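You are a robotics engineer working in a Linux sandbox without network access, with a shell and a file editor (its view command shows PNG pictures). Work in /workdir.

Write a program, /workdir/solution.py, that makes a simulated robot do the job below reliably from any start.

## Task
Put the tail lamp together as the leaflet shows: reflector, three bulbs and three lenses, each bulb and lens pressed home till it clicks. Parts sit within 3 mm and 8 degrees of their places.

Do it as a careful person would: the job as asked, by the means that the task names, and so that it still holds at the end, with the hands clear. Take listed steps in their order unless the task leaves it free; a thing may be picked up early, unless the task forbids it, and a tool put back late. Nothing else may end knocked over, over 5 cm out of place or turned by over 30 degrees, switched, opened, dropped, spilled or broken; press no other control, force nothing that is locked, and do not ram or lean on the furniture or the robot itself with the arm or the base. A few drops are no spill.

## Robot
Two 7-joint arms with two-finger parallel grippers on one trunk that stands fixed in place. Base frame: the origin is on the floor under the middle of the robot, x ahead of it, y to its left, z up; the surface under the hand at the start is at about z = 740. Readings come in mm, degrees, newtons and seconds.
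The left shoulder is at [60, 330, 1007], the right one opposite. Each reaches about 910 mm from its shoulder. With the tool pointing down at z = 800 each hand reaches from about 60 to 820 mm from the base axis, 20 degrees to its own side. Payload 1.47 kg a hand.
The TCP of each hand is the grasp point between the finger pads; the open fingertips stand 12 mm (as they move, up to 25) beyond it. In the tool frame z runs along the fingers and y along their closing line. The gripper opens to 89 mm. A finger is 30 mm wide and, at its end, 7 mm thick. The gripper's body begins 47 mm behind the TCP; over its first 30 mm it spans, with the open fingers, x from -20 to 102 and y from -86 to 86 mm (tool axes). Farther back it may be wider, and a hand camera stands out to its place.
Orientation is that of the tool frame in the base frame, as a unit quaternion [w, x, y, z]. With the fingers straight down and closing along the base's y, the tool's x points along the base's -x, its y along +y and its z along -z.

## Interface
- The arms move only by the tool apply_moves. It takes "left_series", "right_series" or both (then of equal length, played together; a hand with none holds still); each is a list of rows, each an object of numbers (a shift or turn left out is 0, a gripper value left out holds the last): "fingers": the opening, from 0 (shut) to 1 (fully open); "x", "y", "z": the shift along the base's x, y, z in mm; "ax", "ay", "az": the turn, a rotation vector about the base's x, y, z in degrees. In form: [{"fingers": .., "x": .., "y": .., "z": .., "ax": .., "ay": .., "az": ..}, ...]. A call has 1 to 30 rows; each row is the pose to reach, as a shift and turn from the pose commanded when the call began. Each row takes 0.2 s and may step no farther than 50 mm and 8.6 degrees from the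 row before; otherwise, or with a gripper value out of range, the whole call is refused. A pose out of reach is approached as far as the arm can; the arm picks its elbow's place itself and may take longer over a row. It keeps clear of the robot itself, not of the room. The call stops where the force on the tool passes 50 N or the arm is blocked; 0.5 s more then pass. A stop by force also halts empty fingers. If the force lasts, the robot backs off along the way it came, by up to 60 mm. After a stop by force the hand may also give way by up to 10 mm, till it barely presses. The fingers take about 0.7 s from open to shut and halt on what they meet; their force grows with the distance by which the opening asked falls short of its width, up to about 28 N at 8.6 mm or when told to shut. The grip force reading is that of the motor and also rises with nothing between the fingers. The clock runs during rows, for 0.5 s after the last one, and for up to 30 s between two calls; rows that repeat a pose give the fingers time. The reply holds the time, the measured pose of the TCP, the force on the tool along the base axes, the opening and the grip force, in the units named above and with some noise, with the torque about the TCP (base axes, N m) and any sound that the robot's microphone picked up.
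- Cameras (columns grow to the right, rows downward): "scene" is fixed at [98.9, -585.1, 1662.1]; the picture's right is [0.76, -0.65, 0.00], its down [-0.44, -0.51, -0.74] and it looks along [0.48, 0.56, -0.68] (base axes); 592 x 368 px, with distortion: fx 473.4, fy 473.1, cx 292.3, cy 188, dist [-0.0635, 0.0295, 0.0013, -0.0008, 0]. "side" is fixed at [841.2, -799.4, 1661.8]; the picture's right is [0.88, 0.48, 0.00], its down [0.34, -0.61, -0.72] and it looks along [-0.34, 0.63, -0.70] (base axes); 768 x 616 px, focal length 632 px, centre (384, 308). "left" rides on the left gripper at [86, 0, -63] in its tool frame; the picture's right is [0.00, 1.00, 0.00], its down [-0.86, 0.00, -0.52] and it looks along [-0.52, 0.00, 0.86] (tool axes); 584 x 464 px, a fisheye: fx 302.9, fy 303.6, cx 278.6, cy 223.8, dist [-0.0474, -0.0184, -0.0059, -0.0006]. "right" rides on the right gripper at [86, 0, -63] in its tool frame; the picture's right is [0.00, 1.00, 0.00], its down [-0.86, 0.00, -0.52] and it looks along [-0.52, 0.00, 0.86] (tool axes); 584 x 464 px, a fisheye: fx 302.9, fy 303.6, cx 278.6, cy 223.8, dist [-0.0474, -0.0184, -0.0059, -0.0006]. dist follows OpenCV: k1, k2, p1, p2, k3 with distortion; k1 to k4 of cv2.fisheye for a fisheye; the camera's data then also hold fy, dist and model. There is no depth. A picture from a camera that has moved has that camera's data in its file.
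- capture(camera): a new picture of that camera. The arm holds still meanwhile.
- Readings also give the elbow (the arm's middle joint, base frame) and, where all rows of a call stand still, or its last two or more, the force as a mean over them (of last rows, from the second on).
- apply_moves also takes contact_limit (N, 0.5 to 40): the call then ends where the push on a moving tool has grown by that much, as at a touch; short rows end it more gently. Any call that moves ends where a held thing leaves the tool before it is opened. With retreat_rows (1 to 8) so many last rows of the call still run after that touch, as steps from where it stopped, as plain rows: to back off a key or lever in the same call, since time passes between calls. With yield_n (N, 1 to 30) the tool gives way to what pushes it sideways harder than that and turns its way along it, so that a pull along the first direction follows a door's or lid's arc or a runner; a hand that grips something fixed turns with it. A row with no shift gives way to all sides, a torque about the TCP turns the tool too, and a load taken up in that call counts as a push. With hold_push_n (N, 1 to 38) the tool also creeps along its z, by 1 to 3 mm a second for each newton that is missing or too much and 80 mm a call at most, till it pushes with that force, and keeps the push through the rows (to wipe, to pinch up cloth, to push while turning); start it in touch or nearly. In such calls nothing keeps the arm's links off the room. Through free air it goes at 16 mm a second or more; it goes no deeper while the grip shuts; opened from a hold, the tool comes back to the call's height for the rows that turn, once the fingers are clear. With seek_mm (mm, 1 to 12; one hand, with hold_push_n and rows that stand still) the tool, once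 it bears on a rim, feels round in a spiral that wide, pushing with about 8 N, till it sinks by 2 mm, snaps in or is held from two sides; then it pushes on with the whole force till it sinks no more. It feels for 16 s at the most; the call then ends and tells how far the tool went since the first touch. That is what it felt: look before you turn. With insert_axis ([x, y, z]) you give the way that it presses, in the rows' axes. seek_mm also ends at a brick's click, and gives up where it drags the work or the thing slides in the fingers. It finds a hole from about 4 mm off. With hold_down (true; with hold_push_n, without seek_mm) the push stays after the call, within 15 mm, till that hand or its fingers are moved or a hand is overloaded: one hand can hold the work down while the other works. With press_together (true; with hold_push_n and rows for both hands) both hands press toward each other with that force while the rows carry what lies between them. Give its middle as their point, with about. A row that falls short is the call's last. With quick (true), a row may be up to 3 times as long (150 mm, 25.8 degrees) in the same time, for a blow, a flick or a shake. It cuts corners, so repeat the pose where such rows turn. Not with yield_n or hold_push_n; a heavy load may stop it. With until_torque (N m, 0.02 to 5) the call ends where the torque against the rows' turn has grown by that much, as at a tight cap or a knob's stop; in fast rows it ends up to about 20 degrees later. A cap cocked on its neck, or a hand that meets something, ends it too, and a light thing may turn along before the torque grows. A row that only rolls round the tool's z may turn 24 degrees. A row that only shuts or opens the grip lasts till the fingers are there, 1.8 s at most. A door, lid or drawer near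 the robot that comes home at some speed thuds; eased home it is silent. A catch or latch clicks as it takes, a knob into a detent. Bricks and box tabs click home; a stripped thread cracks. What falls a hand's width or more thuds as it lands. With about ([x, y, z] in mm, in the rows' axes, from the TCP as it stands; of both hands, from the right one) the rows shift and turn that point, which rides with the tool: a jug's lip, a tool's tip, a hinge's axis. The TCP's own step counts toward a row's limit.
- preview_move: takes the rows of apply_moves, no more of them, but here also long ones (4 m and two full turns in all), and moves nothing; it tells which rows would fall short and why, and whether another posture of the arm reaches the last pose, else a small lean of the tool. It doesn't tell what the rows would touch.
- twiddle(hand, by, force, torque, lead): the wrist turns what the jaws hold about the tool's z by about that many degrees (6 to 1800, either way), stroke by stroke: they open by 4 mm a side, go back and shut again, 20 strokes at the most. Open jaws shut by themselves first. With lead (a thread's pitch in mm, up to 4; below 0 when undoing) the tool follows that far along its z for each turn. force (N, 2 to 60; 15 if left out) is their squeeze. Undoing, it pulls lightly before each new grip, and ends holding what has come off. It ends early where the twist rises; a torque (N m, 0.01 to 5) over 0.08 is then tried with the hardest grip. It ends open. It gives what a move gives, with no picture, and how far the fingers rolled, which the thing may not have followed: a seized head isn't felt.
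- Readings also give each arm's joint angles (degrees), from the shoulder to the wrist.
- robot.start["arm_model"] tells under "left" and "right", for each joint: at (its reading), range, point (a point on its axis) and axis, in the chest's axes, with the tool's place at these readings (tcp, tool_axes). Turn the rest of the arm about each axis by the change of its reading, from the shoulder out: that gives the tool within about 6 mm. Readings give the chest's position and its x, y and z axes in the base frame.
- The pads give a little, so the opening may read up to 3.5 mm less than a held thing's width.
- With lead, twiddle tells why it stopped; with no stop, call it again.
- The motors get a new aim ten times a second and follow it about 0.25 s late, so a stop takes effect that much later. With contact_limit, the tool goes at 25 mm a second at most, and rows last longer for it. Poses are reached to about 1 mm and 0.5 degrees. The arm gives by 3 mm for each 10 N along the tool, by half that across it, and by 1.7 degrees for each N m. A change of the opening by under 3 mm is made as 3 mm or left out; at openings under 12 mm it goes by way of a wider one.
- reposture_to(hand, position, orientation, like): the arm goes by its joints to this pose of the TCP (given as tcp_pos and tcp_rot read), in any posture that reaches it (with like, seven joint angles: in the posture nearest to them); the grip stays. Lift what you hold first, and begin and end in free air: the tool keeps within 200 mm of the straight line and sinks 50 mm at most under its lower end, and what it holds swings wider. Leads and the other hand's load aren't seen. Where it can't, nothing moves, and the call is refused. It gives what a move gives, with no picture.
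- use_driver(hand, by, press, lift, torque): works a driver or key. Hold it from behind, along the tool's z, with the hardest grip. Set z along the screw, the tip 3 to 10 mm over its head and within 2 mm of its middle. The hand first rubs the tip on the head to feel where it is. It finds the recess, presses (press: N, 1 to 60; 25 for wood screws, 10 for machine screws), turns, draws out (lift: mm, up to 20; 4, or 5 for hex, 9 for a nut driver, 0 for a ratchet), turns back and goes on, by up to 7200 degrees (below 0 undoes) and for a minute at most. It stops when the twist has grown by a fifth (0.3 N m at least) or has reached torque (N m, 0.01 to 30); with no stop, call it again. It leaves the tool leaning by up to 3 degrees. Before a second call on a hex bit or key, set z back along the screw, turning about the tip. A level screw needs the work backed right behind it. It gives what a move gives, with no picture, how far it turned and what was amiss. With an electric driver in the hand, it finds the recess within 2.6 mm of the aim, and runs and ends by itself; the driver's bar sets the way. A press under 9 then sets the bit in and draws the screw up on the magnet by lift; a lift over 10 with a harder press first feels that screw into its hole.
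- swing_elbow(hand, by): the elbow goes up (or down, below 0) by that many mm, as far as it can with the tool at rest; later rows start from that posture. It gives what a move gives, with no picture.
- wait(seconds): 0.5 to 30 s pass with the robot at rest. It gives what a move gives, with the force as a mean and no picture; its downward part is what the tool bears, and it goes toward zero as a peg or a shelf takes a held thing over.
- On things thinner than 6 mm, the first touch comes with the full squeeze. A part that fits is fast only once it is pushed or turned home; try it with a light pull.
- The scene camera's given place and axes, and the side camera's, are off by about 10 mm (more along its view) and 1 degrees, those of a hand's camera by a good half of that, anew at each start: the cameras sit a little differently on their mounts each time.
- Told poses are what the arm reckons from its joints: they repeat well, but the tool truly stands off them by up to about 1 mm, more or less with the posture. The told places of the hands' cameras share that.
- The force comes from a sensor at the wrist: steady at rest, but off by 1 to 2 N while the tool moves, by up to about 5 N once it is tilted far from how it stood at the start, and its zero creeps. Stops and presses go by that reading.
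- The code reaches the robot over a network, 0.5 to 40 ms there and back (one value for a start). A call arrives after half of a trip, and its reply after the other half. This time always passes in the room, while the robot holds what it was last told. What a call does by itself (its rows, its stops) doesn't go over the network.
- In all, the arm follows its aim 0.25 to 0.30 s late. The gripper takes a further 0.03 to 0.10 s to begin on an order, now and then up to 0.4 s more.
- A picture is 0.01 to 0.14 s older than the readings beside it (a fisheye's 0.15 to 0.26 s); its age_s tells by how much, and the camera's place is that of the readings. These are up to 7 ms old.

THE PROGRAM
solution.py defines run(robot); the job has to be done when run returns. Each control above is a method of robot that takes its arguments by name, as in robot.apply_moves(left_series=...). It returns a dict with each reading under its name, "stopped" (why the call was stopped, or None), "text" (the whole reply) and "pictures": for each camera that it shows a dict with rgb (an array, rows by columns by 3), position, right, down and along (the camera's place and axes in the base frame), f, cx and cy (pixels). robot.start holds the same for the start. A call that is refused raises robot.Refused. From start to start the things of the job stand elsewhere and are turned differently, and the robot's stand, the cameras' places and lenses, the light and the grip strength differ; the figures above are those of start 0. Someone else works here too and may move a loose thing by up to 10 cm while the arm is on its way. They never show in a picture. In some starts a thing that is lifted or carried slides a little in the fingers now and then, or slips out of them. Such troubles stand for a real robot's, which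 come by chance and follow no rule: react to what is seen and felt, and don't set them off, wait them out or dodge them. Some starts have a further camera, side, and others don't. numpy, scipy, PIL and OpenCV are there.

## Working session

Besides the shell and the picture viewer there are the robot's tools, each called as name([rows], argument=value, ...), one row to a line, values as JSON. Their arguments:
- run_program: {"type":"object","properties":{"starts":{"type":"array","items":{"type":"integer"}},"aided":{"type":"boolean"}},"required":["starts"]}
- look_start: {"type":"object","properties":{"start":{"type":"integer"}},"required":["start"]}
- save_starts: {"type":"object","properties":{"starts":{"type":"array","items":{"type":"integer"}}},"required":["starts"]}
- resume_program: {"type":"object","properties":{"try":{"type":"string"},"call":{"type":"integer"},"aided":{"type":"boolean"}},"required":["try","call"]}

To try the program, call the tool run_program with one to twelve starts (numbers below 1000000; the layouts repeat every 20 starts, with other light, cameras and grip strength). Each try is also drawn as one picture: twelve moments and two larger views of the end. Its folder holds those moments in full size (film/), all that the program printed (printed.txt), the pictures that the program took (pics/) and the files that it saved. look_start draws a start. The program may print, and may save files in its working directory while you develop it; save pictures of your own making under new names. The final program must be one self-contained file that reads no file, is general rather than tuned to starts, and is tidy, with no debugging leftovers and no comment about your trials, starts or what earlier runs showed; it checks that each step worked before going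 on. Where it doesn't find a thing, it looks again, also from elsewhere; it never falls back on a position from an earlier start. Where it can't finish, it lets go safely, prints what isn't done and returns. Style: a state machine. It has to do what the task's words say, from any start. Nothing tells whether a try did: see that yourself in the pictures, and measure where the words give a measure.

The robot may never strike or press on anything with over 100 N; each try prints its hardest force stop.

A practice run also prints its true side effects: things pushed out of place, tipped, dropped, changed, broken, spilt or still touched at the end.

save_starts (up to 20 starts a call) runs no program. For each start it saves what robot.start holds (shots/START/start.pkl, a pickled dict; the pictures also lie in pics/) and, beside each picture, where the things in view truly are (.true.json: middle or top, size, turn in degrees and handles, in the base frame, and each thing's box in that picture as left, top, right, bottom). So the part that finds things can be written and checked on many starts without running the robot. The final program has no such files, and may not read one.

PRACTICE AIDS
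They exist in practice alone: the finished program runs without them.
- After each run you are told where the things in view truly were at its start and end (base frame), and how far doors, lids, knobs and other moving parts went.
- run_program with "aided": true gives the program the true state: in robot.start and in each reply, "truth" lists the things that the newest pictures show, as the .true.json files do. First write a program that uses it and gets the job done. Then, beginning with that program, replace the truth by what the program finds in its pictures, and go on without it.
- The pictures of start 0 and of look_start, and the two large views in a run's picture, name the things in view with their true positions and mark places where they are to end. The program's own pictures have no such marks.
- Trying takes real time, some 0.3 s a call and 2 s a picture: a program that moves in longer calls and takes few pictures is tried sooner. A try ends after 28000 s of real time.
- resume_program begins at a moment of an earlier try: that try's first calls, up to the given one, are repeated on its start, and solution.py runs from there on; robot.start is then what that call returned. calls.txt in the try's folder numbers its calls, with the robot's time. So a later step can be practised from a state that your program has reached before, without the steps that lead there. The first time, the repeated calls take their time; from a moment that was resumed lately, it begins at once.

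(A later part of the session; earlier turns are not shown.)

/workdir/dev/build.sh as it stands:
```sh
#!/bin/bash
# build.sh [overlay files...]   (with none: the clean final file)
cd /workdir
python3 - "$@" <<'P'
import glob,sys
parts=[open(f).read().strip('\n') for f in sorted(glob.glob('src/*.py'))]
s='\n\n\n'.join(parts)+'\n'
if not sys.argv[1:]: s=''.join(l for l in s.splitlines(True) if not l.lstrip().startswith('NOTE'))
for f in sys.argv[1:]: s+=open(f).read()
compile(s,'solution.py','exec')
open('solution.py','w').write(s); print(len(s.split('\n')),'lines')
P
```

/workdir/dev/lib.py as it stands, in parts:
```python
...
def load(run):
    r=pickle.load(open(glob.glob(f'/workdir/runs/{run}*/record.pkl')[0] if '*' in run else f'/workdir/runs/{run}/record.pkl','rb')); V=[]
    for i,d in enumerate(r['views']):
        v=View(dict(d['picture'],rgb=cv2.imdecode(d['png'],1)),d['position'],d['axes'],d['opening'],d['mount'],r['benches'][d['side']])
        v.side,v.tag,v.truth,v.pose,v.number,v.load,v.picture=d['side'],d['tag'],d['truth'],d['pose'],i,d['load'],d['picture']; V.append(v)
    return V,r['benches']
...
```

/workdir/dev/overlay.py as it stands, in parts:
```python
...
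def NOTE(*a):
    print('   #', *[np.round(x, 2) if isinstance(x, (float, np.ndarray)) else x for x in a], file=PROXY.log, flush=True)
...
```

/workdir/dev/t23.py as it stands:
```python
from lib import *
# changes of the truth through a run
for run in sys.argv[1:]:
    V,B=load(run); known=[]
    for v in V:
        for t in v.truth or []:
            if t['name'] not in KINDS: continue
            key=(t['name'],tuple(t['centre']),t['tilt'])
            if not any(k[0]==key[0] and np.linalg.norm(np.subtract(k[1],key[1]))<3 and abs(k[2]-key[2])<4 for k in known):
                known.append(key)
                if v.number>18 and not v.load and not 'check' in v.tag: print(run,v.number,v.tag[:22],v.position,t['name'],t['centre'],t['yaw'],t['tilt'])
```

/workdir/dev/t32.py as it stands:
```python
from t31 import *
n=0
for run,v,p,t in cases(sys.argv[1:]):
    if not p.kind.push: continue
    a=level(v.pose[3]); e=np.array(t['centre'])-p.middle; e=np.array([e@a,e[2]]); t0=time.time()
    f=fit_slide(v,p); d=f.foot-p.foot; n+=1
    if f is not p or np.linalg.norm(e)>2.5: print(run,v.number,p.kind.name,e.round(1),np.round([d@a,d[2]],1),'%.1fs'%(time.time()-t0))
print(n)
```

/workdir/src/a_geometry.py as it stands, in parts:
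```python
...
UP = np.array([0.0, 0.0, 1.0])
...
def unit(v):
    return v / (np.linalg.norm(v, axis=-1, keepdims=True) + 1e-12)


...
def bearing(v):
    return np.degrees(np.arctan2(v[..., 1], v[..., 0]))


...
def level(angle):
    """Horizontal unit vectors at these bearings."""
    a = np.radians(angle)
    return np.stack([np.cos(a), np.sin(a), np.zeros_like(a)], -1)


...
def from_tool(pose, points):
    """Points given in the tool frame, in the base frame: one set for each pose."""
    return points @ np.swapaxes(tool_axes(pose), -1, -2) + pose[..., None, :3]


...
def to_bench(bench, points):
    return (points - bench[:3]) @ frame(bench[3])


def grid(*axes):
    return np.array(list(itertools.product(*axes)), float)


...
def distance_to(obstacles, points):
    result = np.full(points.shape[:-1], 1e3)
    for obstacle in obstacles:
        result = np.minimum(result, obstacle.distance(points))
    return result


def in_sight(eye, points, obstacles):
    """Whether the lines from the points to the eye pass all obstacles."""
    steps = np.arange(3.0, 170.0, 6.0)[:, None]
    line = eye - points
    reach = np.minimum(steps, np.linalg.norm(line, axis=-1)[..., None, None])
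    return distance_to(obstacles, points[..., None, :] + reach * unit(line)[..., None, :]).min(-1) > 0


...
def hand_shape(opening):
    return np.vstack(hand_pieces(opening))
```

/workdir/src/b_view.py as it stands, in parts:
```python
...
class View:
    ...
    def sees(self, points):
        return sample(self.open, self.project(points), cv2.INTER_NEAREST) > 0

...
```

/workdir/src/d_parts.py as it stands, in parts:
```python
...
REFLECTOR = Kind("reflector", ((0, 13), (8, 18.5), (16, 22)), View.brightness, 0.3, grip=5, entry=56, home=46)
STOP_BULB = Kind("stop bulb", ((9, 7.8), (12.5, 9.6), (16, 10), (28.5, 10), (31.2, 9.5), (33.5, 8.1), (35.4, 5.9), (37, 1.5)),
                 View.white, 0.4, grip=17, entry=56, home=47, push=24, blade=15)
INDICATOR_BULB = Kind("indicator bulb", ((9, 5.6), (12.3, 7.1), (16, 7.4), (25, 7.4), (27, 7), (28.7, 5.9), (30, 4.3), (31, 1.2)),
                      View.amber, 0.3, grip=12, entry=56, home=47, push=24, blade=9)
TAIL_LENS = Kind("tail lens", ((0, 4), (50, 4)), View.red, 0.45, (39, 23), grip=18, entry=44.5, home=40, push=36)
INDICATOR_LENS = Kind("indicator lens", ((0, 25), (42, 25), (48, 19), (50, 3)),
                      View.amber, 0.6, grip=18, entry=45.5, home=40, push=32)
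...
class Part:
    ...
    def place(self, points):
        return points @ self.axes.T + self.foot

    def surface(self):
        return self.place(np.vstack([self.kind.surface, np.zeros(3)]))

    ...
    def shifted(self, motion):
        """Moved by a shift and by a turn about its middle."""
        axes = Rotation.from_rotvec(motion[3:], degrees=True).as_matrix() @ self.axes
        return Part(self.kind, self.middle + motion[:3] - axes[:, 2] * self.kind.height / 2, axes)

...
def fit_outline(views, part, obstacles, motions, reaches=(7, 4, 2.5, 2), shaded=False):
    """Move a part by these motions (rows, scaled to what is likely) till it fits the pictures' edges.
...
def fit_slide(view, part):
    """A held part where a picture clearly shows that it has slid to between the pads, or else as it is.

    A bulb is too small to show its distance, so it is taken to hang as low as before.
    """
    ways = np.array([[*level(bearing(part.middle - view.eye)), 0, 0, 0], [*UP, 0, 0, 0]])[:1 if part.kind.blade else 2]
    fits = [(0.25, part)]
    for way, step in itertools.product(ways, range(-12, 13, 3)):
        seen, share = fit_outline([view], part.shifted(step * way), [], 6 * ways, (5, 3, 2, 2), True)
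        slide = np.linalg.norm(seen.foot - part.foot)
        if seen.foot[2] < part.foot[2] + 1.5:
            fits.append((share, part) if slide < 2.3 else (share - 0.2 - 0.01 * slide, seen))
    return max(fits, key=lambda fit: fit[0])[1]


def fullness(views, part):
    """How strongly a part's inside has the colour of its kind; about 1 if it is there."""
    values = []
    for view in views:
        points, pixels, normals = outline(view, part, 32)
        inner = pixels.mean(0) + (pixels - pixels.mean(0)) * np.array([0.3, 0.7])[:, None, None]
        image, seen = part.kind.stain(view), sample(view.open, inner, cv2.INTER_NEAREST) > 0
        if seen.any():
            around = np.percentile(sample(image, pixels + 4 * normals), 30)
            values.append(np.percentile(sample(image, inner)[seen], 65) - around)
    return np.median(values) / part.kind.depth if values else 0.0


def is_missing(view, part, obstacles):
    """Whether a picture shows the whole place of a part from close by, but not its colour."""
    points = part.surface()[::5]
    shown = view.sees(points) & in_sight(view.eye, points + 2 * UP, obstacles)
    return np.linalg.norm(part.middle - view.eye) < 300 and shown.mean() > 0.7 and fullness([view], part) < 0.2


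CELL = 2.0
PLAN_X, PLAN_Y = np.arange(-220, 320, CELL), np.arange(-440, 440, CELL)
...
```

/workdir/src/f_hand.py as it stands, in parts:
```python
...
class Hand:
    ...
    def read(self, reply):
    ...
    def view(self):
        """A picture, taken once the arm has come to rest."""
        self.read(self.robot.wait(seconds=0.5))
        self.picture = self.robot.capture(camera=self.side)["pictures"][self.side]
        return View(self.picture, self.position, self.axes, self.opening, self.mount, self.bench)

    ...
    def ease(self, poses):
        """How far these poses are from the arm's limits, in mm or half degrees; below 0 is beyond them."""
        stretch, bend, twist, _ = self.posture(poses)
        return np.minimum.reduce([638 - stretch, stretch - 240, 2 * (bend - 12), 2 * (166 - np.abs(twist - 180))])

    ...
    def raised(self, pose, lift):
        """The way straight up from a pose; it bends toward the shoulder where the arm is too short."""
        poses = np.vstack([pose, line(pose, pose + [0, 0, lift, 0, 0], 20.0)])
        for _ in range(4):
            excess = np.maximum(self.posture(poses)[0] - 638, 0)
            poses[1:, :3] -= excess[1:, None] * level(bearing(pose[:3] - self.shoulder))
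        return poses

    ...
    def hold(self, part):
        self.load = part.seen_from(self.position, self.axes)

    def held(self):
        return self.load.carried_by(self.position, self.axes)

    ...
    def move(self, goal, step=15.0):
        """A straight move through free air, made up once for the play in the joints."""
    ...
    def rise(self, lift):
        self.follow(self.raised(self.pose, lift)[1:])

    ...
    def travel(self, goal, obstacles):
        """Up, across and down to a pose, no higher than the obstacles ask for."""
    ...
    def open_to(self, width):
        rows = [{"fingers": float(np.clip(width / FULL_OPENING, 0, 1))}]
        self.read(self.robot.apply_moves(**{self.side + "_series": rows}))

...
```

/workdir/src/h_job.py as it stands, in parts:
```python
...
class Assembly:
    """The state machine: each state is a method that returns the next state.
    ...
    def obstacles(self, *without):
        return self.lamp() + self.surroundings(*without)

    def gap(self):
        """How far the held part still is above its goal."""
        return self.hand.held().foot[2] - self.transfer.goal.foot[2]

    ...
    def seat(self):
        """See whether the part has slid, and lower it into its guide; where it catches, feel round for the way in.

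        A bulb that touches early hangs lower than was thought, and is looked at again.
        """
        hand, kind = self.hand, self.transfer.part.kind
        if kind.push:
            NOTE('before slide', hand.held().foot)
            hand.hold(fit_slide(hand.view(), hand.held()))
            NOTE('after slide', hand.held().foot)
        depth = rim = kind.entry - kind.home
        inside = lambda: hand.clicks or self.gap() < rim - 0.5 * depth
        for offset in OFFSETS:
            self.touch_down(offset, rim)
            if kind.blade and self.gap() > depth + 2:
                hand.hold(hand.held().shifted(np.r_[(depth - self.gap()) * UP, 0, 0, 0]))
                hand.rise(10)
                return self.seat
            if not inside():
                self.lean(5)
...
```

View /workdir/pics/v1.png

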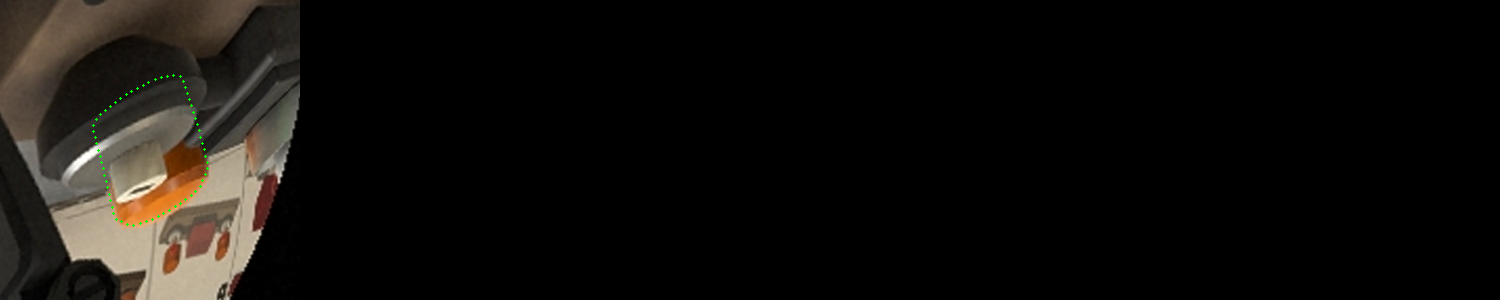

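```bash
cd /workdir && python3 - <<'E'
p='src/d_parts.py'; s=open(p).read()
old=s[s.index("    points = part.surface()[::5]\n"):s.index("CELL = 2.0")]
new='''    points = part.place(grid([-12, 12], [-12, 12], [10, 25, 40]))
    shown = view.sees(points) & in_sight(view.eye, points, obstacles)
    return np.linalg.norm(part.middle - view.eye) < 300 and shown.mean() > 0.8 and fullness([view], part) < 0.2


'''
s=s.replace(old,new)
s=s.replace('"""Whether a picture shows the whole place of a part from close by, but not its colour."""','"""Whether a picture shows the place of a lens from close by, but not its colour."""')
old=s[s.index("    ways = np.array([[*level(bearing(part.middle - view.eye))"):s.index("def fullness")]
new='''    sight = unit(part.middle - view.eye)
    ways = np.array([[*level(bearing(sight)), 0, 0, 0], [*UP, 0, 0, 0]])[:1 if part.kind.blade else 2]
    fits = [(0.25, part)]
    for way, step in itertools.product(ways, range(-12, 13, 3)):
        seen, share = fit_outline([view], part.shifted(step * way), [], 6 * ways, (5, 3, 2, 2), True)
        slide = seen.foot - part.foot
        if np.linalg.norm(np.cross(slide, sight)) < 1.6:
            fits.append((share, part))
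        elif slide[2] < 1.5:
            fits.append((share - 0.2 - 0.01 * np.linalg.norm(slide), seen))
    return max(fits, key=lambda fit: fit[0])[1]


'''
s=s.replace(old,new); open(p,'w').write(s)
p='src/h_job.py'; s=open(p).read()
s=s.replace("self.gap() < rim - 0.5 * depth","self.gap() < rim - min(0.5 * depth, 3.3)")
s=s.replace("""            NOTE('before slide', hand.held().foot)
            hand.hold(fit_slide(hand.view(), hand.held()))
            NOTE('after slide', hand.held().foot)
""","""            NOTE_before = hand.load.foot.copy()
            hand.hold(fit_slide(hand.view(), hand.held()))
            NOTE('slide', hand.load.foot - NOTE_before)
""")
open(p,'w').write(s)
E
cd dev; python3 t32.py 012 013 018 019; python3 t23.py $(cd ../runs; ls -d 012_* 013_* 018_*) 2>&1 | awk '{k=$1 $7 $8 $9; if(c[$1]++<3) print}' | cut -c1-200
```

```text
012_start1 54 tail lens [-0.1 -6.1] [-0.5 -6.7] 0.2s
012_start2 49 indicator bulb [-2.4  0.3] [-2.7  0. ] 0.1s
012_start2 54 tail lens [-0.6 -5.6] [-0.3 -5.5] 0.2s
013_start14 59 tail lens [ -1.1 -10.5] [ -0.6 -10.8] 0.3s
018_start12 49 indicator bulb [-4.5  1.4] [-4.2  0. ] 0.1s
019_start28 74 indicator lens [ 3.3 -1.5] [3.9 0.1] 0.2s
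151
Traceback (most recent call last):
  File "/workdir/dev/t23.py", line 4, in <module>
    V,B=load(run); known=[]
        ~~~~^^^^^
  File "/workdir/dev/lib.py", line 18, in load
    r=pickle.load(open(glob.glob(f'/workdir/runs/{run}*/record.pkl')[0] if '*' in run else f'/workdir/runs/{run}/record.pkl','rb')); V=[]
                  ~~~~^^^^^^^^^^^^^^^^^^^^^^^^^^^^^^^^^^^^^^^^^^^^^^^^^^^^^^^^^^^^^^^^^^^^^^^^^^^^^^^^^^^^^^^^^^^^^^^^^^^^^^^^^^^^
FileNotFoundError: [Errno 2] No such file or directory: '/workdir/runs/012_start4/record.pkl'
```

```bash
cd /workdir/dev; python3 t23.py $(cd ../runs; for d in 012_* 013_* 018_*; do [ -f $d/record.pkl ] && echo $d; done) 2>&1 | awk '{if(c[$1]++<3) print}' | cut -c1-200
```

```text
013_start12 20 sight_part/reach/run/r [724.6 262.  787.7] reflector bowl [706.0, 351.0, 748.0] -15.0 0
013_start14 38 inspect/run/run/<modul [ 701.8 -230.6  771.6] indicator lens [790.0, -64.0, 765.0] -114.0 0
013_start4 62 sight_part/reach/run/r [ 692.8 -206.9  820.9] indicator lens [656.0, -252.0, 765.0] 122.0 0
013_start5 25 inspect/run/run/<modul [577.2  -3.2 798.5] stop lamp bulb [572.0, 74.0, 749.0] 146.0 87
013_start9 25 inspect/run/run/<modul [582.  327.4 769.5] stop lamp bulb [616.0, 233.0, 750.0] -156.0 93
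```

```bash
cd /workdir/dev; cat > drop.py <<'E'

# ======== practice: let go of parts on purpose to try the recovery ========
CONF = eval(open('/workdir/dev/drop.txt').read())
RNG = np.random.default_rng(CONF['seed'])
_carry = Assembly.carry
def carry(self):
    global RNG
    hand, t = self.hand, self.transfer
    done = self.__dict__.setdefault('dropped', [])
    if not done: RNG = np.random.default_rng([CONF['seed'], int(abs(t.part.foot[0] * 10))])
    key = (t.part.kind.name, len(self.steps))
    if t.part.kind.name in CONF['kinds'] and key not in done and t.step:
        done.append(key)
        for _ in range(200):
            shift = RNG.uniform(20, 100) * level(RNG.uniform(0, 360))
            spot = t.part.foot + shift
            goal = t.pick + np.r_[shift + RNG.uniform(*CONF['height']) * UP, 0, RNG.choice([-1, 1]) * CONF['tilt']]
            b = to_bench(self.bench, spot)
            if (distance_to(self.obstacles()[1:], spot + 8 * UP) > t.part.kind.radius + np.hypot(*t.part.kind.half) + CONF['room'] and -150 < b[0] < 110 and abs(b[1]) < 320 and hand.ease(goal[None])[0] > 5
                    and distance_to(self.obstacles(), from_tool(goal, hand_shape(t.opening + 5))).min() > 5):
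                hand.travel(hand.raised(goal, 40)[-1], self.obstacles()); hand.move(goal)
                load, hand.load = hand.load, None
                hand.open_to(t.opening + 5); hand.rise(60); hand.open_to(0); hand.load = load
                NOTE('DROPPED', t.part.kind.name, spot)
                break
    return _carry(self)
Assembly.carry = carry
STEPS = tuple(s for s in STEPS if s[0].name in CONF['steps'])
if len(STEPS) < 7:
    _init = Assembly.__init__
    ALL = ((REFLECTOR, 0), (STOP_BULB, 0), (INDICATOR_BULB, 100), (INDICATOR_BULB, -100), (TAIL_LENS, 0), (INDICATOR_LENS, 100), (INDICATOR_LENS, -100))
    WANTED, STEPS = STEPS, ALL
    _choose = Assembly.choose
    def choose(self):
        self.steps.sort(key=lambda s: s not in WANTED)
        return _choose(self) if self.steps and self.steps[0] in WANTED else self.finish
    Assembly.choose = choose
E
echo "dict(seed=1, kinds=['stop bulb','indicator bulb'], steps=['stop bulb','indicator bulb'], height=(10,25), tilt=20, room=12)" > drop.txt; ./build.sh dev/overlay.py dev/drop.py
```

```text
1782 lines
```

run_program(starts=[0,3,5,9], aided=true)

```text
start 0: the program crashed; ended at 1681 s after 1004 calls; force stops 0; side effects: none; picture: runs/020_start0/film.png
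truly, at the start (base frame, mm): reflector bowl middle [594.0, 38.0, 748.0], turned -175.0 degrees; stop lamp bulb middle [656.0, -214.0, 758.0], turned 91.0 degrees; tail lamp lens middle [686.0, 278.0, 765.0], turned 72.0 degrees; indicator bulb middle [548.0, 71.0, 755.0], turned 94.0 degrees; indicator bulb middle [701.0, -158.0, 755.0], turned 4.0 degrees; indicator lens middle [771.0, -104.0, 765.0], turned 17.0 degrees; indicator lens middle [780.0, -236.0, 765.0], turned 130.0 degrees; bulb holder middle [585.0, -120.0, 748.0], turned -90.0 degrees
truly, at the end (base frame, mm): reflector bowl middle [594.0, 38.0, 748.0], turned -175.0 degrees; stop lamp bulb middle [690.0, 50.0, 806.0], turned -88.0 degrees; tail lamp lens middle [686.0, 278.0, 765.0], turned 72.0 degrees; indicator bulb middle [672.0, -246.0, 747.0], turned 161.0 degrees; indicator bulb middle [690.0, -50.0, 803.0], turned 93.0 degrees; indicator lens middle [771.0, -104.0, 765.0], turned 17.0 degrees; indicator lens middle [780.0, -236.0, 765.0], turned 130.0 degrees; bulb holder middle [585.0, -120.0, 748.0], turned -90.0 degrees; flange nut middle [865.0, -435.0, 746.0], turned -90.0 degrees; bright drive sprocket middle [720.0, -515.0, 757.0], turned -90.0 degrees; sprocket board middle [720.0, -515.0, 747.0], turned -90.0 degrees; flange nut middle [865.0, -493.0, 746.0], turned -90.0 degrees; flange nut middle [865.0, -551.0, 746.0], turned -90.0 degrees; lamp leaflet middle [976.0, 22.0, 873.0], turned -103.0 degrees; door middle [51.0, 572.0, 999.0], turned to 0.0 degrees (shut 0.0, open 100.0)
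truly, parts that move: door turns from 0 (shut) to 100 (open) degrees: 0 at the start, 0 to 0 on the way, 0 at the end
carry: the stop bulb slipped out of the fingers
carry: it found no way there; nothing moved
carry: it found no way there; nothing moved
carry: the indicator bulb slipped out of the fingers
carry: it found no way there; nothing moved
carry: the indicator bulb slipped out of the fingers
reach: the indicator bulb is no longer where it was
reach: the indicator bulb is no longer where it was
check: the indicator bulb hasn't stayed where it was put
check: the indicator bulb hasn't stayed where it was put
calls 1001 views 207 real 1869
Traceback (most recent call last):
  File "solution.py", line 1740, in run
    job = Assembly(p); job.run()
                       ~~~~~~~^^
  File "solution.py", line 1213, in run
    state = self.advance(state)
  File "solution.py", line 1726, in _adv
    return _advance(self, state)
  File "solution.py", line 1219, in advance
    return state()
  File "solution.py", line 1421, in survey
    views += self.look_round(target, target + grid([-70, 70], [-70, 70], [SOCKET_TOP + 40 * (y == 0)]), wishes)
             ~~~~~~~~~~~~~~~^^^^^^^^^^^^^^^^^^^^^^^^^^^^^^^^^^^^^^^^^^^^^^^^^^^^^^^^^^^^^^^^^^^^^^^^^^^^^^^^^^^
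  File "solution.py", line 1321, in look_round
    hand.travel(poses[np.argmin(off ** 2 @ [0.3, 1, 0.2, 0.3, 1] + 100 * hand.dislike(poses))], obstacles)
    ~~~~~~~~~~~^^^^^^^^^^^^^^^^^^^^^^^^^^^^^^^^^^^^^^^^^^^^^^^^^^^^^^^^^^^^^^^^^^^^^^^^^^^^^^^^^^^^^^^^^^^
  File "solution.py", line 1016, in travel
    self.swing_to(down[0])
    ~~~~~~~~~~~~~^^^^^^^^^
  File "solution.py", line 996, in swing_to
    self.take_in(self.robot.reposture_to(hand=self.side, position=goal[:3].tolist(), orientation=orientation.tolist(),
                 ~~~~~~~~~~~~~~~~~~~~~~~^^^^^^^^^^^^^^^^^^^^^^^^^^^^^^^^^^^^^^^^^^^^^^^^^^^^^^^^^^^^^^^^^^^^^^^^^^^^^^
  File "solution.py", line 1689, in call
    if s.n - s.n0 > 1000 or time.time() - s.t0 > 2000: raise SystemError('development cap')
                                                       ^^^^^^^^^^^^^^^^^^^^^^^^^^^^^^^^^^^^
SystemError: development cap

start 3: the program ran to its end; ended at 869 s after 560 calls; force stops 0; side effects: none; picture: runs/020_start3/film.png
truly, at the start (base frame, mm): reflector bowl middle [339.0, 554.0, 748.0], turned -17.0 degrees; stop lamp bulb middle [435.0, 427.0, 758.0], turned 50.0 degrees; tail lamp lens middle [248.0, 710.0, 765.0], turned -28.0 degrees; indicator bulb middle [662.0, 453.0, 755.0], turned 82.0 degrees; indicator bulb middle [406.0, 394.0, 755.0], turned 152.0 degrees; indicator lens middle [815.0, 434.0, 765.0], turned 133.0 degrees; indicator lens middle [671.0, 305.0, 765.0], turned -84.0 degrees; lamp leaflet middle [654.0, 707.0, 873.0], turned -37.0 degrees; bulb holder middle [569.0, 258.0, 748.0], turned -45.0 degrees
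truly, at the end (base frame, mm): reflector bowl middle [339.0, 554.0, 748.0], turned -17.0 degrees; stop lamp bulb middle [341.0, 642.0, 750.0], turned 99.0 degrees; tail lamp lens middle [248.0, 710.0, 765.0], turned -28.0 degrees; indicator bulb middle [662.0, 453.0, 755.0], turned 82.0 degrees; indicator bulb middle [406.0, 394.0, 755.0], turned 152.0 degrees; indicator lens middle [815.0, 434.0, 765.0], turned 133.0 degrees; indicator lens middle [671.0, 305.0, 765.0], turned -84.0 degrees; lamp leaflet middle [654.0, 707.0, 873.0], turned -37.0 degrees; bulb holder middle [569.0, 258.0, 748.0], turned -45.0 degrees
carry: the stop bulb slipped out of the fingers
check: the stop bulb hasn't stayed where it was put
carry: it found no way there; nothing moved
carry: it found no way there; nothing moved
carry: it found no way there; nothing moved
check: the stop bulb hasn't stayed where it was put
Not done: the stop bulb isn't fitted.
Not done: the indicator bulb isn't fitted.
Not done: the indicator bulb isn't fitted.
Not done: the reflector isn't fitted.
Not done: the tail lens isn't fitted.
Not done: the indicator lens isn't fitted.
Not done: the indicator lens isn't fitted.
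calls 557 views 112 real 952

start 5: the program ran to its end; ended at 1356 s after 846 calls; force stops 0; side effects: none; picture: runs/020_start5/film.png
truly, at the start (base frame, mm): reflector bowl middle [693.0, 270.0, 748.0], turned 151.0 degrees; stop lamp bulb middle [600.0, 8.0, 758.0], turned -51.0 degrees; tail lamp lens middle [606.0, 280.0, 765.0], turned 88.0 degrees; indicator bulb middle [797.0, -89.0, 755.0], turned -155.0 degrees; indicator bulb middle [740.0, -216.0, 755.0], turned 178.0 degrees; indicator lens middle [608.0, 64.0, 765.0], turned -86.0 degrees; indicator lens middle [679.0, -194.0, 765.0], turned -163.0 degrees; distance tube middle [660.0, -855.0, 762.0], turned -90.0 degrees; bright drive sprocket middle [720.0, -515.0, 757.0], turned -90.0 degrees; sprocket board middle [720.0, -515.0, 747.0], turned -90.0 degrees; bulb holder middle [585.0, -120.0, 748.0], turned -90.0 degrees
truly, at the end (base frame, mm): reflector bowl middle [693.0, 270.0, 748.0], turned 151.0 degrees; stop lamp bulb middle [690.0, 50.0, 806.0], turned 91.0 degrees; tail lamp lens middle [606.0, 280.0, 765.0], turned 88.0 degrees; indicator bulb middle [690.0, -50.0, 803.0], turned -90.0 degrees; indicator bulb middle [690.0, 150.0, 803.0], turned -87.0 degrees; indicator lens middle [610.0, 67.0, 765.0], turned -86.0 degrees; indicator lens middle [679.0, -194.0, 765.0], turned -163.0 degrees; bright drive sprocket middle [720.0, -515.0, 757.0], turned -90.0 degrees; sprocket board middle [720.0, -515.0, 747.0], turned -90.0 degrees; bulb holder middle [585.0, -120.0, 748.0], turned -90.0 degrees; door middle [51.0, 572.0, 999.0], turned to 0.0 degrees (shut 0.0, open 100.0)
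truly, parts that move: door turns from 0 (shut) to 100 (open) degrees: 0 at the start, 0 to 0 on the way, 0 at the end
carry: the stop bulb slipped out of the fingers
carry: the indicator bulb slipped out of the fingers
reach: the fingers met something at the indicator bulb
carry: the indicator bulb slipped out of the fingers
reach: the indicator bulb is no longer where it was
Not done: the reflector isn't fitted.
Not done: the tail lens isn't fitted.
Not done: the indicator lens isn't fitted.
Not done: the indicator lens isn't fitted.
calls 846 views 172 real 1511

start 9: the program crashed; ended at 1664 s after 1005 calls; force stops 0; side effects: tl bulb0 is still touched; picture: runs/020_start9/film.png
truly, at the start (base frame, mm): reflector bowl middle [752.0, 344.0, 748.0], turned 158.0 degrees; stop lamp bulb middle [581.0, 325.0, 758.0], turned 171.0 degrees; tail lamp lens middle [609.0, 423.0, 765.0], turned 31.0 degrees; indicator bulb middle [567.0, 91.0, 755.0], turned 33.0 degrees; indicator bulb middle [653.0, -117.0, 755.0], turned -144.0 degrees; indicator lens middle [774.0, 226.0, 765.0], turned 149.0 degrees; indicator lens middle [584.0, 195.0, 765.0], turned -84.0 degrees; bulb holder middle [585.0, -70.0, 748.0], turned -90.0 degrees
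truly, at the end (base frame, mm): reflector bowl middle [752.0, 344.0, 748.0], turned 158.0 degrees; stop lamp bulb middle [690.0, 100.0, 806.0], turned 88.0 degrees; tail lamp lens middle [609.0, 423.0, 765.0], turned 31.0 degrees; indicator bulb middle [685.0, -110.0, 770.0], turned -180.0 degrees; indicator bulb middle [690.0, 0.0, 803.0], turned -89.0 degrees; indicator lens middle [774.0, 226.0, 765.0], turned 149.0 degrees; indicator lens middle [584.0, 195.0, 765.0], turned -84.0 degrees; bulb holder middle [585.0, -70.0, 748.0], turned -90.0 degrees; lamp leaflet middle [962.0, 177.0, 873.0], turned -101.0 degrees
truly, parts that move: door turns from 0 (shut) to 100 (open) degrees: 0 at the start, 0 to 0 on the way, 0 at the end
carry: the stop bulb slipped out of the fingers
check: the stop bulb hasn't stayed where it was put
carry: the indicator bulb slipped out of the fingers
carry: the indicator bulb slipped out of the fingers
carry: it found no way there; nothing moved
carry: it found no way there; nothing moved
carry: it found no way there; nothing moved
carry: it found no way there; nothing moved
check: the indicator bulb hasn't stayed where it was put
calls 1001 views 200 real 1826
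Traceback (most recent call last):
  File "solution.py", line 1740, in run
    job = Assembly(p); job.run()
                       ~~~~~~~^^
  File "solution.py", line 1213, in run
    state = self.advance(state)
  File "solution.py", line 1726, in _adv
    return _advance(self, state)
  File "solution.py", line 1219, in advance
    return state()
  File "solution.py", line 1770, in carry
    return _carry(self)
  File "solution.py", line 1533, in carry
    hand.move(hand.raised(hand.pose_for(goal), lift)[-1])
    ~~~~~~~~~^^^^^^^^^^^^^^^^^^^^^^^^^^^^^^^^^^^^^^^^^^^^
  File "solution.py", line 968, in move
    self.follow(line(self.aim, goal, step))
    ~~~~~~~~~~~^^^^^^^^^^^^^^^^^^^^^^^^^^^^
  File "solution.py", line 962, in follow
    self.take_in(self.robot.apply_moves(**{self.side + "_series": rows}, **options), piece[-1], bool(options))
                 ~~~~~~~~~~~~~~~~~~~~~~^^^^^^^^^^^^^^^^^^^^^^^^^^^^^^^^^^^^^^^^^^^^
  File "solution.py", line 1689, in call
    if s.n - s.n0 > 1000 or time.time() - s.t0 > 2000: raise SystemError('development cap')
                                                       ^^^^^^^^^^^^^^^^^^^^^^^^^^^^^^^^^^^^
SystemError: development cap
```

```bash
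cd /workdir/dev; cat > brief.sh <<'E'
#!/bin/bash
# brief.sh RUN: condensed log
awk '/^>>/{ if($2=="recover"||$2=="inspect"||$2=="carry"||$2=="set_down") printf "\n[%s %s]",$2,$3; next} /^ *# (plan|DROPPED|inspected|check|touch|pressed|fallen|tamped)/{s=$0; sub(/^ *# /,"",s); gsub(/  +/," ",s); gsub(/\[ /,"[",s); gsub(/ \]/,"]",s); printf " | %s",s}' /workdir/runs/$1/log.txt | cut -c1-${2:-420}; echo
E
chmod +x brief.sh; ./brief.sh 020_start0; ./brief.sh 020_start3
```

```text
[inspect 60] | inspected [656.28 -213.74 758.54] -268.07 0.93 | plan stop bulb right [655.37 -215. 784.75 234.43 -15.] [688.9 48.25 831.75 232.24 -15.] 32.0 24.17 True
[carry 92] | DROPPED stop bulb [685.53 -222.57 740.04]
[recover 100]
[inspect 131] | fallen [666.66 -213.38 749.81] 6 93.17 0.94 1.41 | fallen [660.46 -213.99 749.51] -175 87.37 0.89 0.46 | inspected [666.66 -213.38 749.81] 5.72 None | plan stop bulb left [652.91 -214.76 767.21 185.72 -55.] [669.47 -215.02 770.79 299.91 38.17] 32.0 12.87 False
[carry 164]
[recover 165]
[carry 166]
[set_down 169] | touch (0, 0) -0.2 [0.05 -0.63 -0.2] | check [0.24 0.31 0.] 1.0
[inspect 178] | fallen [666.51 -213.81 749.92] 7 92.88 0.93 1.38 | fallen [660.37 -214.54 749.64] -173 87.63 0.88 0.44 | inspected [666.51 -213.81 749.92] 6.78 None | plan stop bulb left [652.79 -215.44 767.36 186.78 -55.] [662.83 -221.66 770.88 -30.06 37.88] 32.0 12.02 False
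[carry 212]
[recover 213]
[carry 214]
[set_down 217] | touch (0, 0) -0.2 [0.42 -0.1 -0.2] | check [0.35 -0.5 0.] 1.0
[inspect 226] | fallen [666.6 -214.24 749.87] 6 92.75 0.91 1.49 | fallen [660.46 -214.98 749.56] -173 87.71 0.83 0.47 | inspected [666.6 -214.24 749.87] 6.39 None | plan stop bulb left [652.87 -215.78 767.34 186.39 -55.] [600.12 343.67 770.92 59.94 37.75] 32.0 16.03 False
[carry 260]
[set_down 264] | touch (0, 0) 0.77 [0.16 -0.22 0.77] | check [1. 0.78 0.] 0.98
[inspect 273] | inspected [610.26 359.26 757.95] -55.07 -2.07 | plan stop bulb left [610.17 358.78 782.33 79.93 5.] [688.49 48.9 829.33 44.93 5.] 32.0 25.94 True
[carry 306] | touch (0, 0) 7.6 [0.44 0.21 7.6] | pressed stop bulb 1 [-0.2 -0.2 17.4] -0.29 [0.98 0.71 -0.29] | check [0.54 0.67 0.] 0.97
[inspect 339] | inspected [546.67 71.13 754.95] 89.93 -4.07 | plan indicator bulb left [546.67 71.13 776.24 59.93 0.] [688.95 149.25 823.24 59.93 -0.] 26.8 26.88 True
[carry 371] | DROPPED indicator bulb [594.34 124.19 739.45]
[recover 379]
[inspect 409] | inspected [701. -158.08 755.54] 0.93 -3.07 | plan indicator bulb right [701.34 -157.72 778.04 45.93 -5.] [689.05 -50.17 825.04 134.74 -5.] 26.8 25.72 True
[carry 441] | touch (0, 0) 8.6 [0.23 0.13 8.6] | pressed indicator bulb 1 [-0.3 -0.8 15.] 0.2 [0.96 -0.14 0.2] | check [0.57 0.21 0.] 0.89
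[inspect 465] | fallen [636.37 146.12 747.8] 87 86.83 0.6 1.42 | fallen [635.81 138.67 748.15] -96 88.41 0.59 0.25 | inspected [636.37 146.12 747.8] 86.7 None | plan indicator bulb left [625.28 144.9 766.73 176.7 0.] [572.42 127.55 766.63 179.93 -0.01] 46.0 12.54 False
[carry 498]
[set_down 502] | touch (0, 0) -0.87 [0.63 -0.25 -0.87] | check [1.75 -0.21 0.] 1.0
[inspect 511] | fallen [584.68 129.44 747.57] 88 87.11 0.87 1.09 | fallen [584.39 122.01 747.95] -93 92.81 0.81 0.16 | inspected [584.68 129.44 747.57] 88.25 None | plan indicator bulb left [584.17 112.54 768.21 268.25 -55.] [658.83 -160.73 772.89 -0.03 32.11] 26.8 21.7 False
[carry 544]
[recover 545]
[carry 546]
[set_down 549] | touch (0, 0) -0.16 [0.47 -0.25 -0.16] | check [0.01 -0.35 0.] 1.0
[inspect 558] | fallen [585.34 129.79 747.59] 90 87.16 0.84 0.94 | fallen [585.32 122.39 747.98] -90 93.56 0.79 0.19 | inspected [585.34 129.79 747.59] 89.83 None | plan indicator bulb left [585.29 112.88 768.23 269.83 -55.] [668.71 -143.61 772.87 299.96 32.16] 26.8 21.7 False
[carry 592]
[set_down 596] | touch (0, 0) -0.37 [0.55 -0.18 -0.37] | check [0.07 0.33 0.] 1.0
[inspect 605] | inspected [679.28 -159.68 755.54] -106.07 1.93 | plan indicator bulb left [677.87 -157.12 780.84 118.93 -25.] [686.88 151.32 827.26 134.93 -25.] 26.8 18.38 True
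[carry 639] | DROPPED indicator bulb [629.73 -114.68 739.45]
[recover 647]
[inspect 677] | fallen [637.39 -87.24 747.73] -231 88.35 0.67 0.94 | fallen [642.33 -92.98 747.88] -52 90.63 0.69 0.19 | inspected [637.39 -87.24 747.73] -231.28 None | plan indicator bulb right [642.49 -86.96 768.86 203.72 10.] [687.69 -163.53 768.95 164.73 10.43] 46.0 8.13 False
[recover 709]
[inspect 740] | fallen [637.63 -86.36 747.53] -230 88.85 0.64 0.96 | fallen [642.44 -92.08 747.82] -51 91.19 0.59 0.23 | inspected [637.63 -86.36 747.53] -230.14 None | plan indicator bulb right [647.26 -80.73 766.43 219.86 0.] [694.38 -162.4 766.65 179.74 -0.04] 46.0 5.87 False
[recover 769]
[inspect 800] | fallen [642.61 -92.37 747.6] -52 92.08 0.65 0.27 | fallen [637.77 -86.61 747.33] -230 88.13 0.69 1.17 | inspected [637.77 -86.61 747.33] -230.49 None | plan indicator bulb right [633.04 -89.04 766.23 189.51 0.] [678.48 -159.49 766.8 149.73 0.95] 46.0 1.16 False
[carry 832]
[set_down 836] | touch (0, 0) -0.19 [0.26 -0.13 -0.19] | check [1.26 -0.52 0.] 1.0
[inspect 845] | fallen [684.12 -160.06 747.47] -267 87.55 0.89 0.92 | fallen [684.52 -167.3 747.68] -87 92.32 0.79 0.3 | inspected [684.12 -160.06 747.47] -267.34 None | plan indicator bulb right [684.87 -176.18 769.73 272.66 -45.] [678.83 -182.03 772.61 89.81 42.55] 26.8 21.68 False
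[carry 878]
[set_down 882] | touch (0, 0) -0.54 [0.12 0.17 -0.54] | check [0. 0. 0.] 0.0
[recover 894]
[inspect 925] | fallen [660.11 -151.87 747.3] -50 87.25 0.82 1.03 | fallen [655.2 -146.21 747.54] -227 93.32 0.77 0.38 | inspected [660.11 -151.87 747.3] -49.58 None | plan indicator bulb right [650.7 -140.83 770.34 310.42 35.] [667.52 -211.09 771.13 119.7 -52.25] 26.8 20.28 False
[carry 957]
[set_down 961] | touch (0, 0) -0.24 [-0.48 -0.42 -0.24] | check [0. 0. 0.] 0.0
[recover 973]


[inspect 40] | inspected [434.95 426.57 759.57] 44.93 -5.07 | plan stop bulb left [434.95 426.57 782.74 44.93 0.] [523.16 453.24 829.74 134.93 -0.] 32.0 26.52 True
[carry 72] | DROPPED stop bulb [445.15 409.83 741.07]
[recover 80]
[inspect 109] | fallen [460.55 403.12 750.54] -156 92.75 0.94 1.84 | fallen [466.03 405.61 750.28] 24 87.76 0.87 0.19 | inspected [460.55 403.12 750.54] -155.74 None | plan stop bulb left [462.57 404.03 766.24 219.26 0.] [365.47 647.75 766.8 209.91 -2.66] 38.21 20.78 False
[carry 141]
[set_down 145] | touch (0, 0) 0.59 [0.45 0.65 0.59] | check [2.37 -2.72 0.] 0.98
[inspect 154] | fallen [364.72 648.35 750.9] -151 93.21 0.98 1.85 | fallen [370.19 651.41 750.6] 29 86.98 0.94 0.23 | inspected [364.72 648.35 750.9] -150.53 None | plan stop bulb left [373.71 653.43 770.72 209.47 30.] [380.43 639.07 768.77 344.91 -63.21] 32.0 24.18 False
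[carry 186]
[set_down 190] | touch (0, 0) 1.73 [0.55 0.13 1.73] | check [-3.36 -1.37 0.] 0.0
[recover 203]
[inspect 232] | fallen [387.05 638.8 750.6] -37 88.66 0.79 0.15 | fallen [382.4 642.4 750.83] -219 92.92 0.9 1.08 | inspected [382.4 642.4 750.83] -218.64 None | plan stop bulb left [391.33 635.25 770.65 141.36 35.] [380.44 639.07 769.99 344.93 -57.92] 32.0 17.43 False
[carry 264]
[recover 265]
[carry 266]
[set_down 269] | touch (0, 0) -0.61 [0.85 0.24 -0.61] | check [0.01 0.01 0.] 1.0
[inspect 278] | fallen [383.1 641.88 750.89] -218 93.8 0.95 1.07 | fallen [387.91 638.18 750.58] -38 87.79 0.88 0.14 | inspected [383.1 641.88 750.89] -218.2 None | plan stop bulb left [391.22 635.49 770.61 141.8 30.] [380.43 639.08 768.57 344.95 -63.8] 32.0 15.4 False
[carry 310]
[recover 311]
[carry 312]
[set_down 315] | touch (0, 0) -0.2 [0.32 0.02 -0.2] | check [-0.8 0.62 0.] 1.0
[inspect 324] | fallen [383. 641.82 750.9] -217 93.81 0.95 1.16 | fallen [387.72 638.26 750.46] -37 87.51 0.89 0.18 | inspected [383. 641.82 750.9] -216.87 23.13 | plan stop bulb left [392.15 634.95 770.57 143.13 35.] [269.04 580.58 769.68 314.94 -58.81] 32.0 18.7 False
[carry 356]
[recover 357]
[carry 358]
[set_down 361] | touch (0, 0) -0.48 [-0.02 0.14 -0.48] | check [-1.05 0.06 0.] 1.0
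[inspect 370] | fallen [382.61 641.57 750.8] -218 93.55 0.95 1.06 | fallen [387.33 637.97 750.48] -37 87.94 0.91 0.16 | inspected [382.61 641.57 750.8] -217.88 22.12 | plan stop bulb left [387.74 637.58 768.6 322.12 -10.] [367.76 643.73 769.24 314.93 -6.45] 32.0 19.55 False
[carry 402]
[set_down 406] | touch (0, 0) 0.63 [0.28 0.43 0.63] | check [1.3 0.02 0.] 0.88
[inspect 415] | fallen [365.7 647.21 750.81] -226 93.47 0.89 1.01 | fallen [370.14 642.97 750.6] -45 87.47 0.86 0.11 | inspected [365.7 647.21 750.81] -225.68 None | plan stop bulb left [370.24 642.56 768.62 314.32 -10.] [367.78 643.72 769.24 314.93 -6.53] 32.0 19.55 False
[carry 447]
[set_down 451] | touch (0, 0) 0.47 [0.39 0.11 0.47] | check [1.11 0.15 0.] 0.84
[inspect 460] | fallen [365.69 647.14 750.81] -225 93.0 0.94 0.99 | fallen [370.13 642.82 750.59] -45 87.31 0.91 0.13 | inspected [365.69 647.14 750.81] -224.6 None | plan stop bulb left [370.31 642.57 768.7 315.4 -10.] [367.88 643.61 769.27 314.93 -7.] 32.0 19.55 False
[carry 492]
[set_down 496] | touch (0, 0) 0.32 [0.22 -0.2 0.32] | check [1.01 0.02 0.] 0.83
[inspect 505] | fallen [365.4 647.31 750.85] -225 93.16 0.92 1.05 | fallen [369.84 643.05 750.66] -44 87.98 0.9 0.13 | inspected [365.4 647.31 750.85] -225.05 None | plan stop bulb left [374.97 637.72 769.16 314.95 -50.] [365.72 662.74 772.09 254.93 43.16] 32.0 15.43 False
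[carry 538]
[set_down 542] | touch (0, 0) 0.17 [0.34 0.33 0.17] | check [1.95 0.1 0.] 0.0
[recover 554]
```

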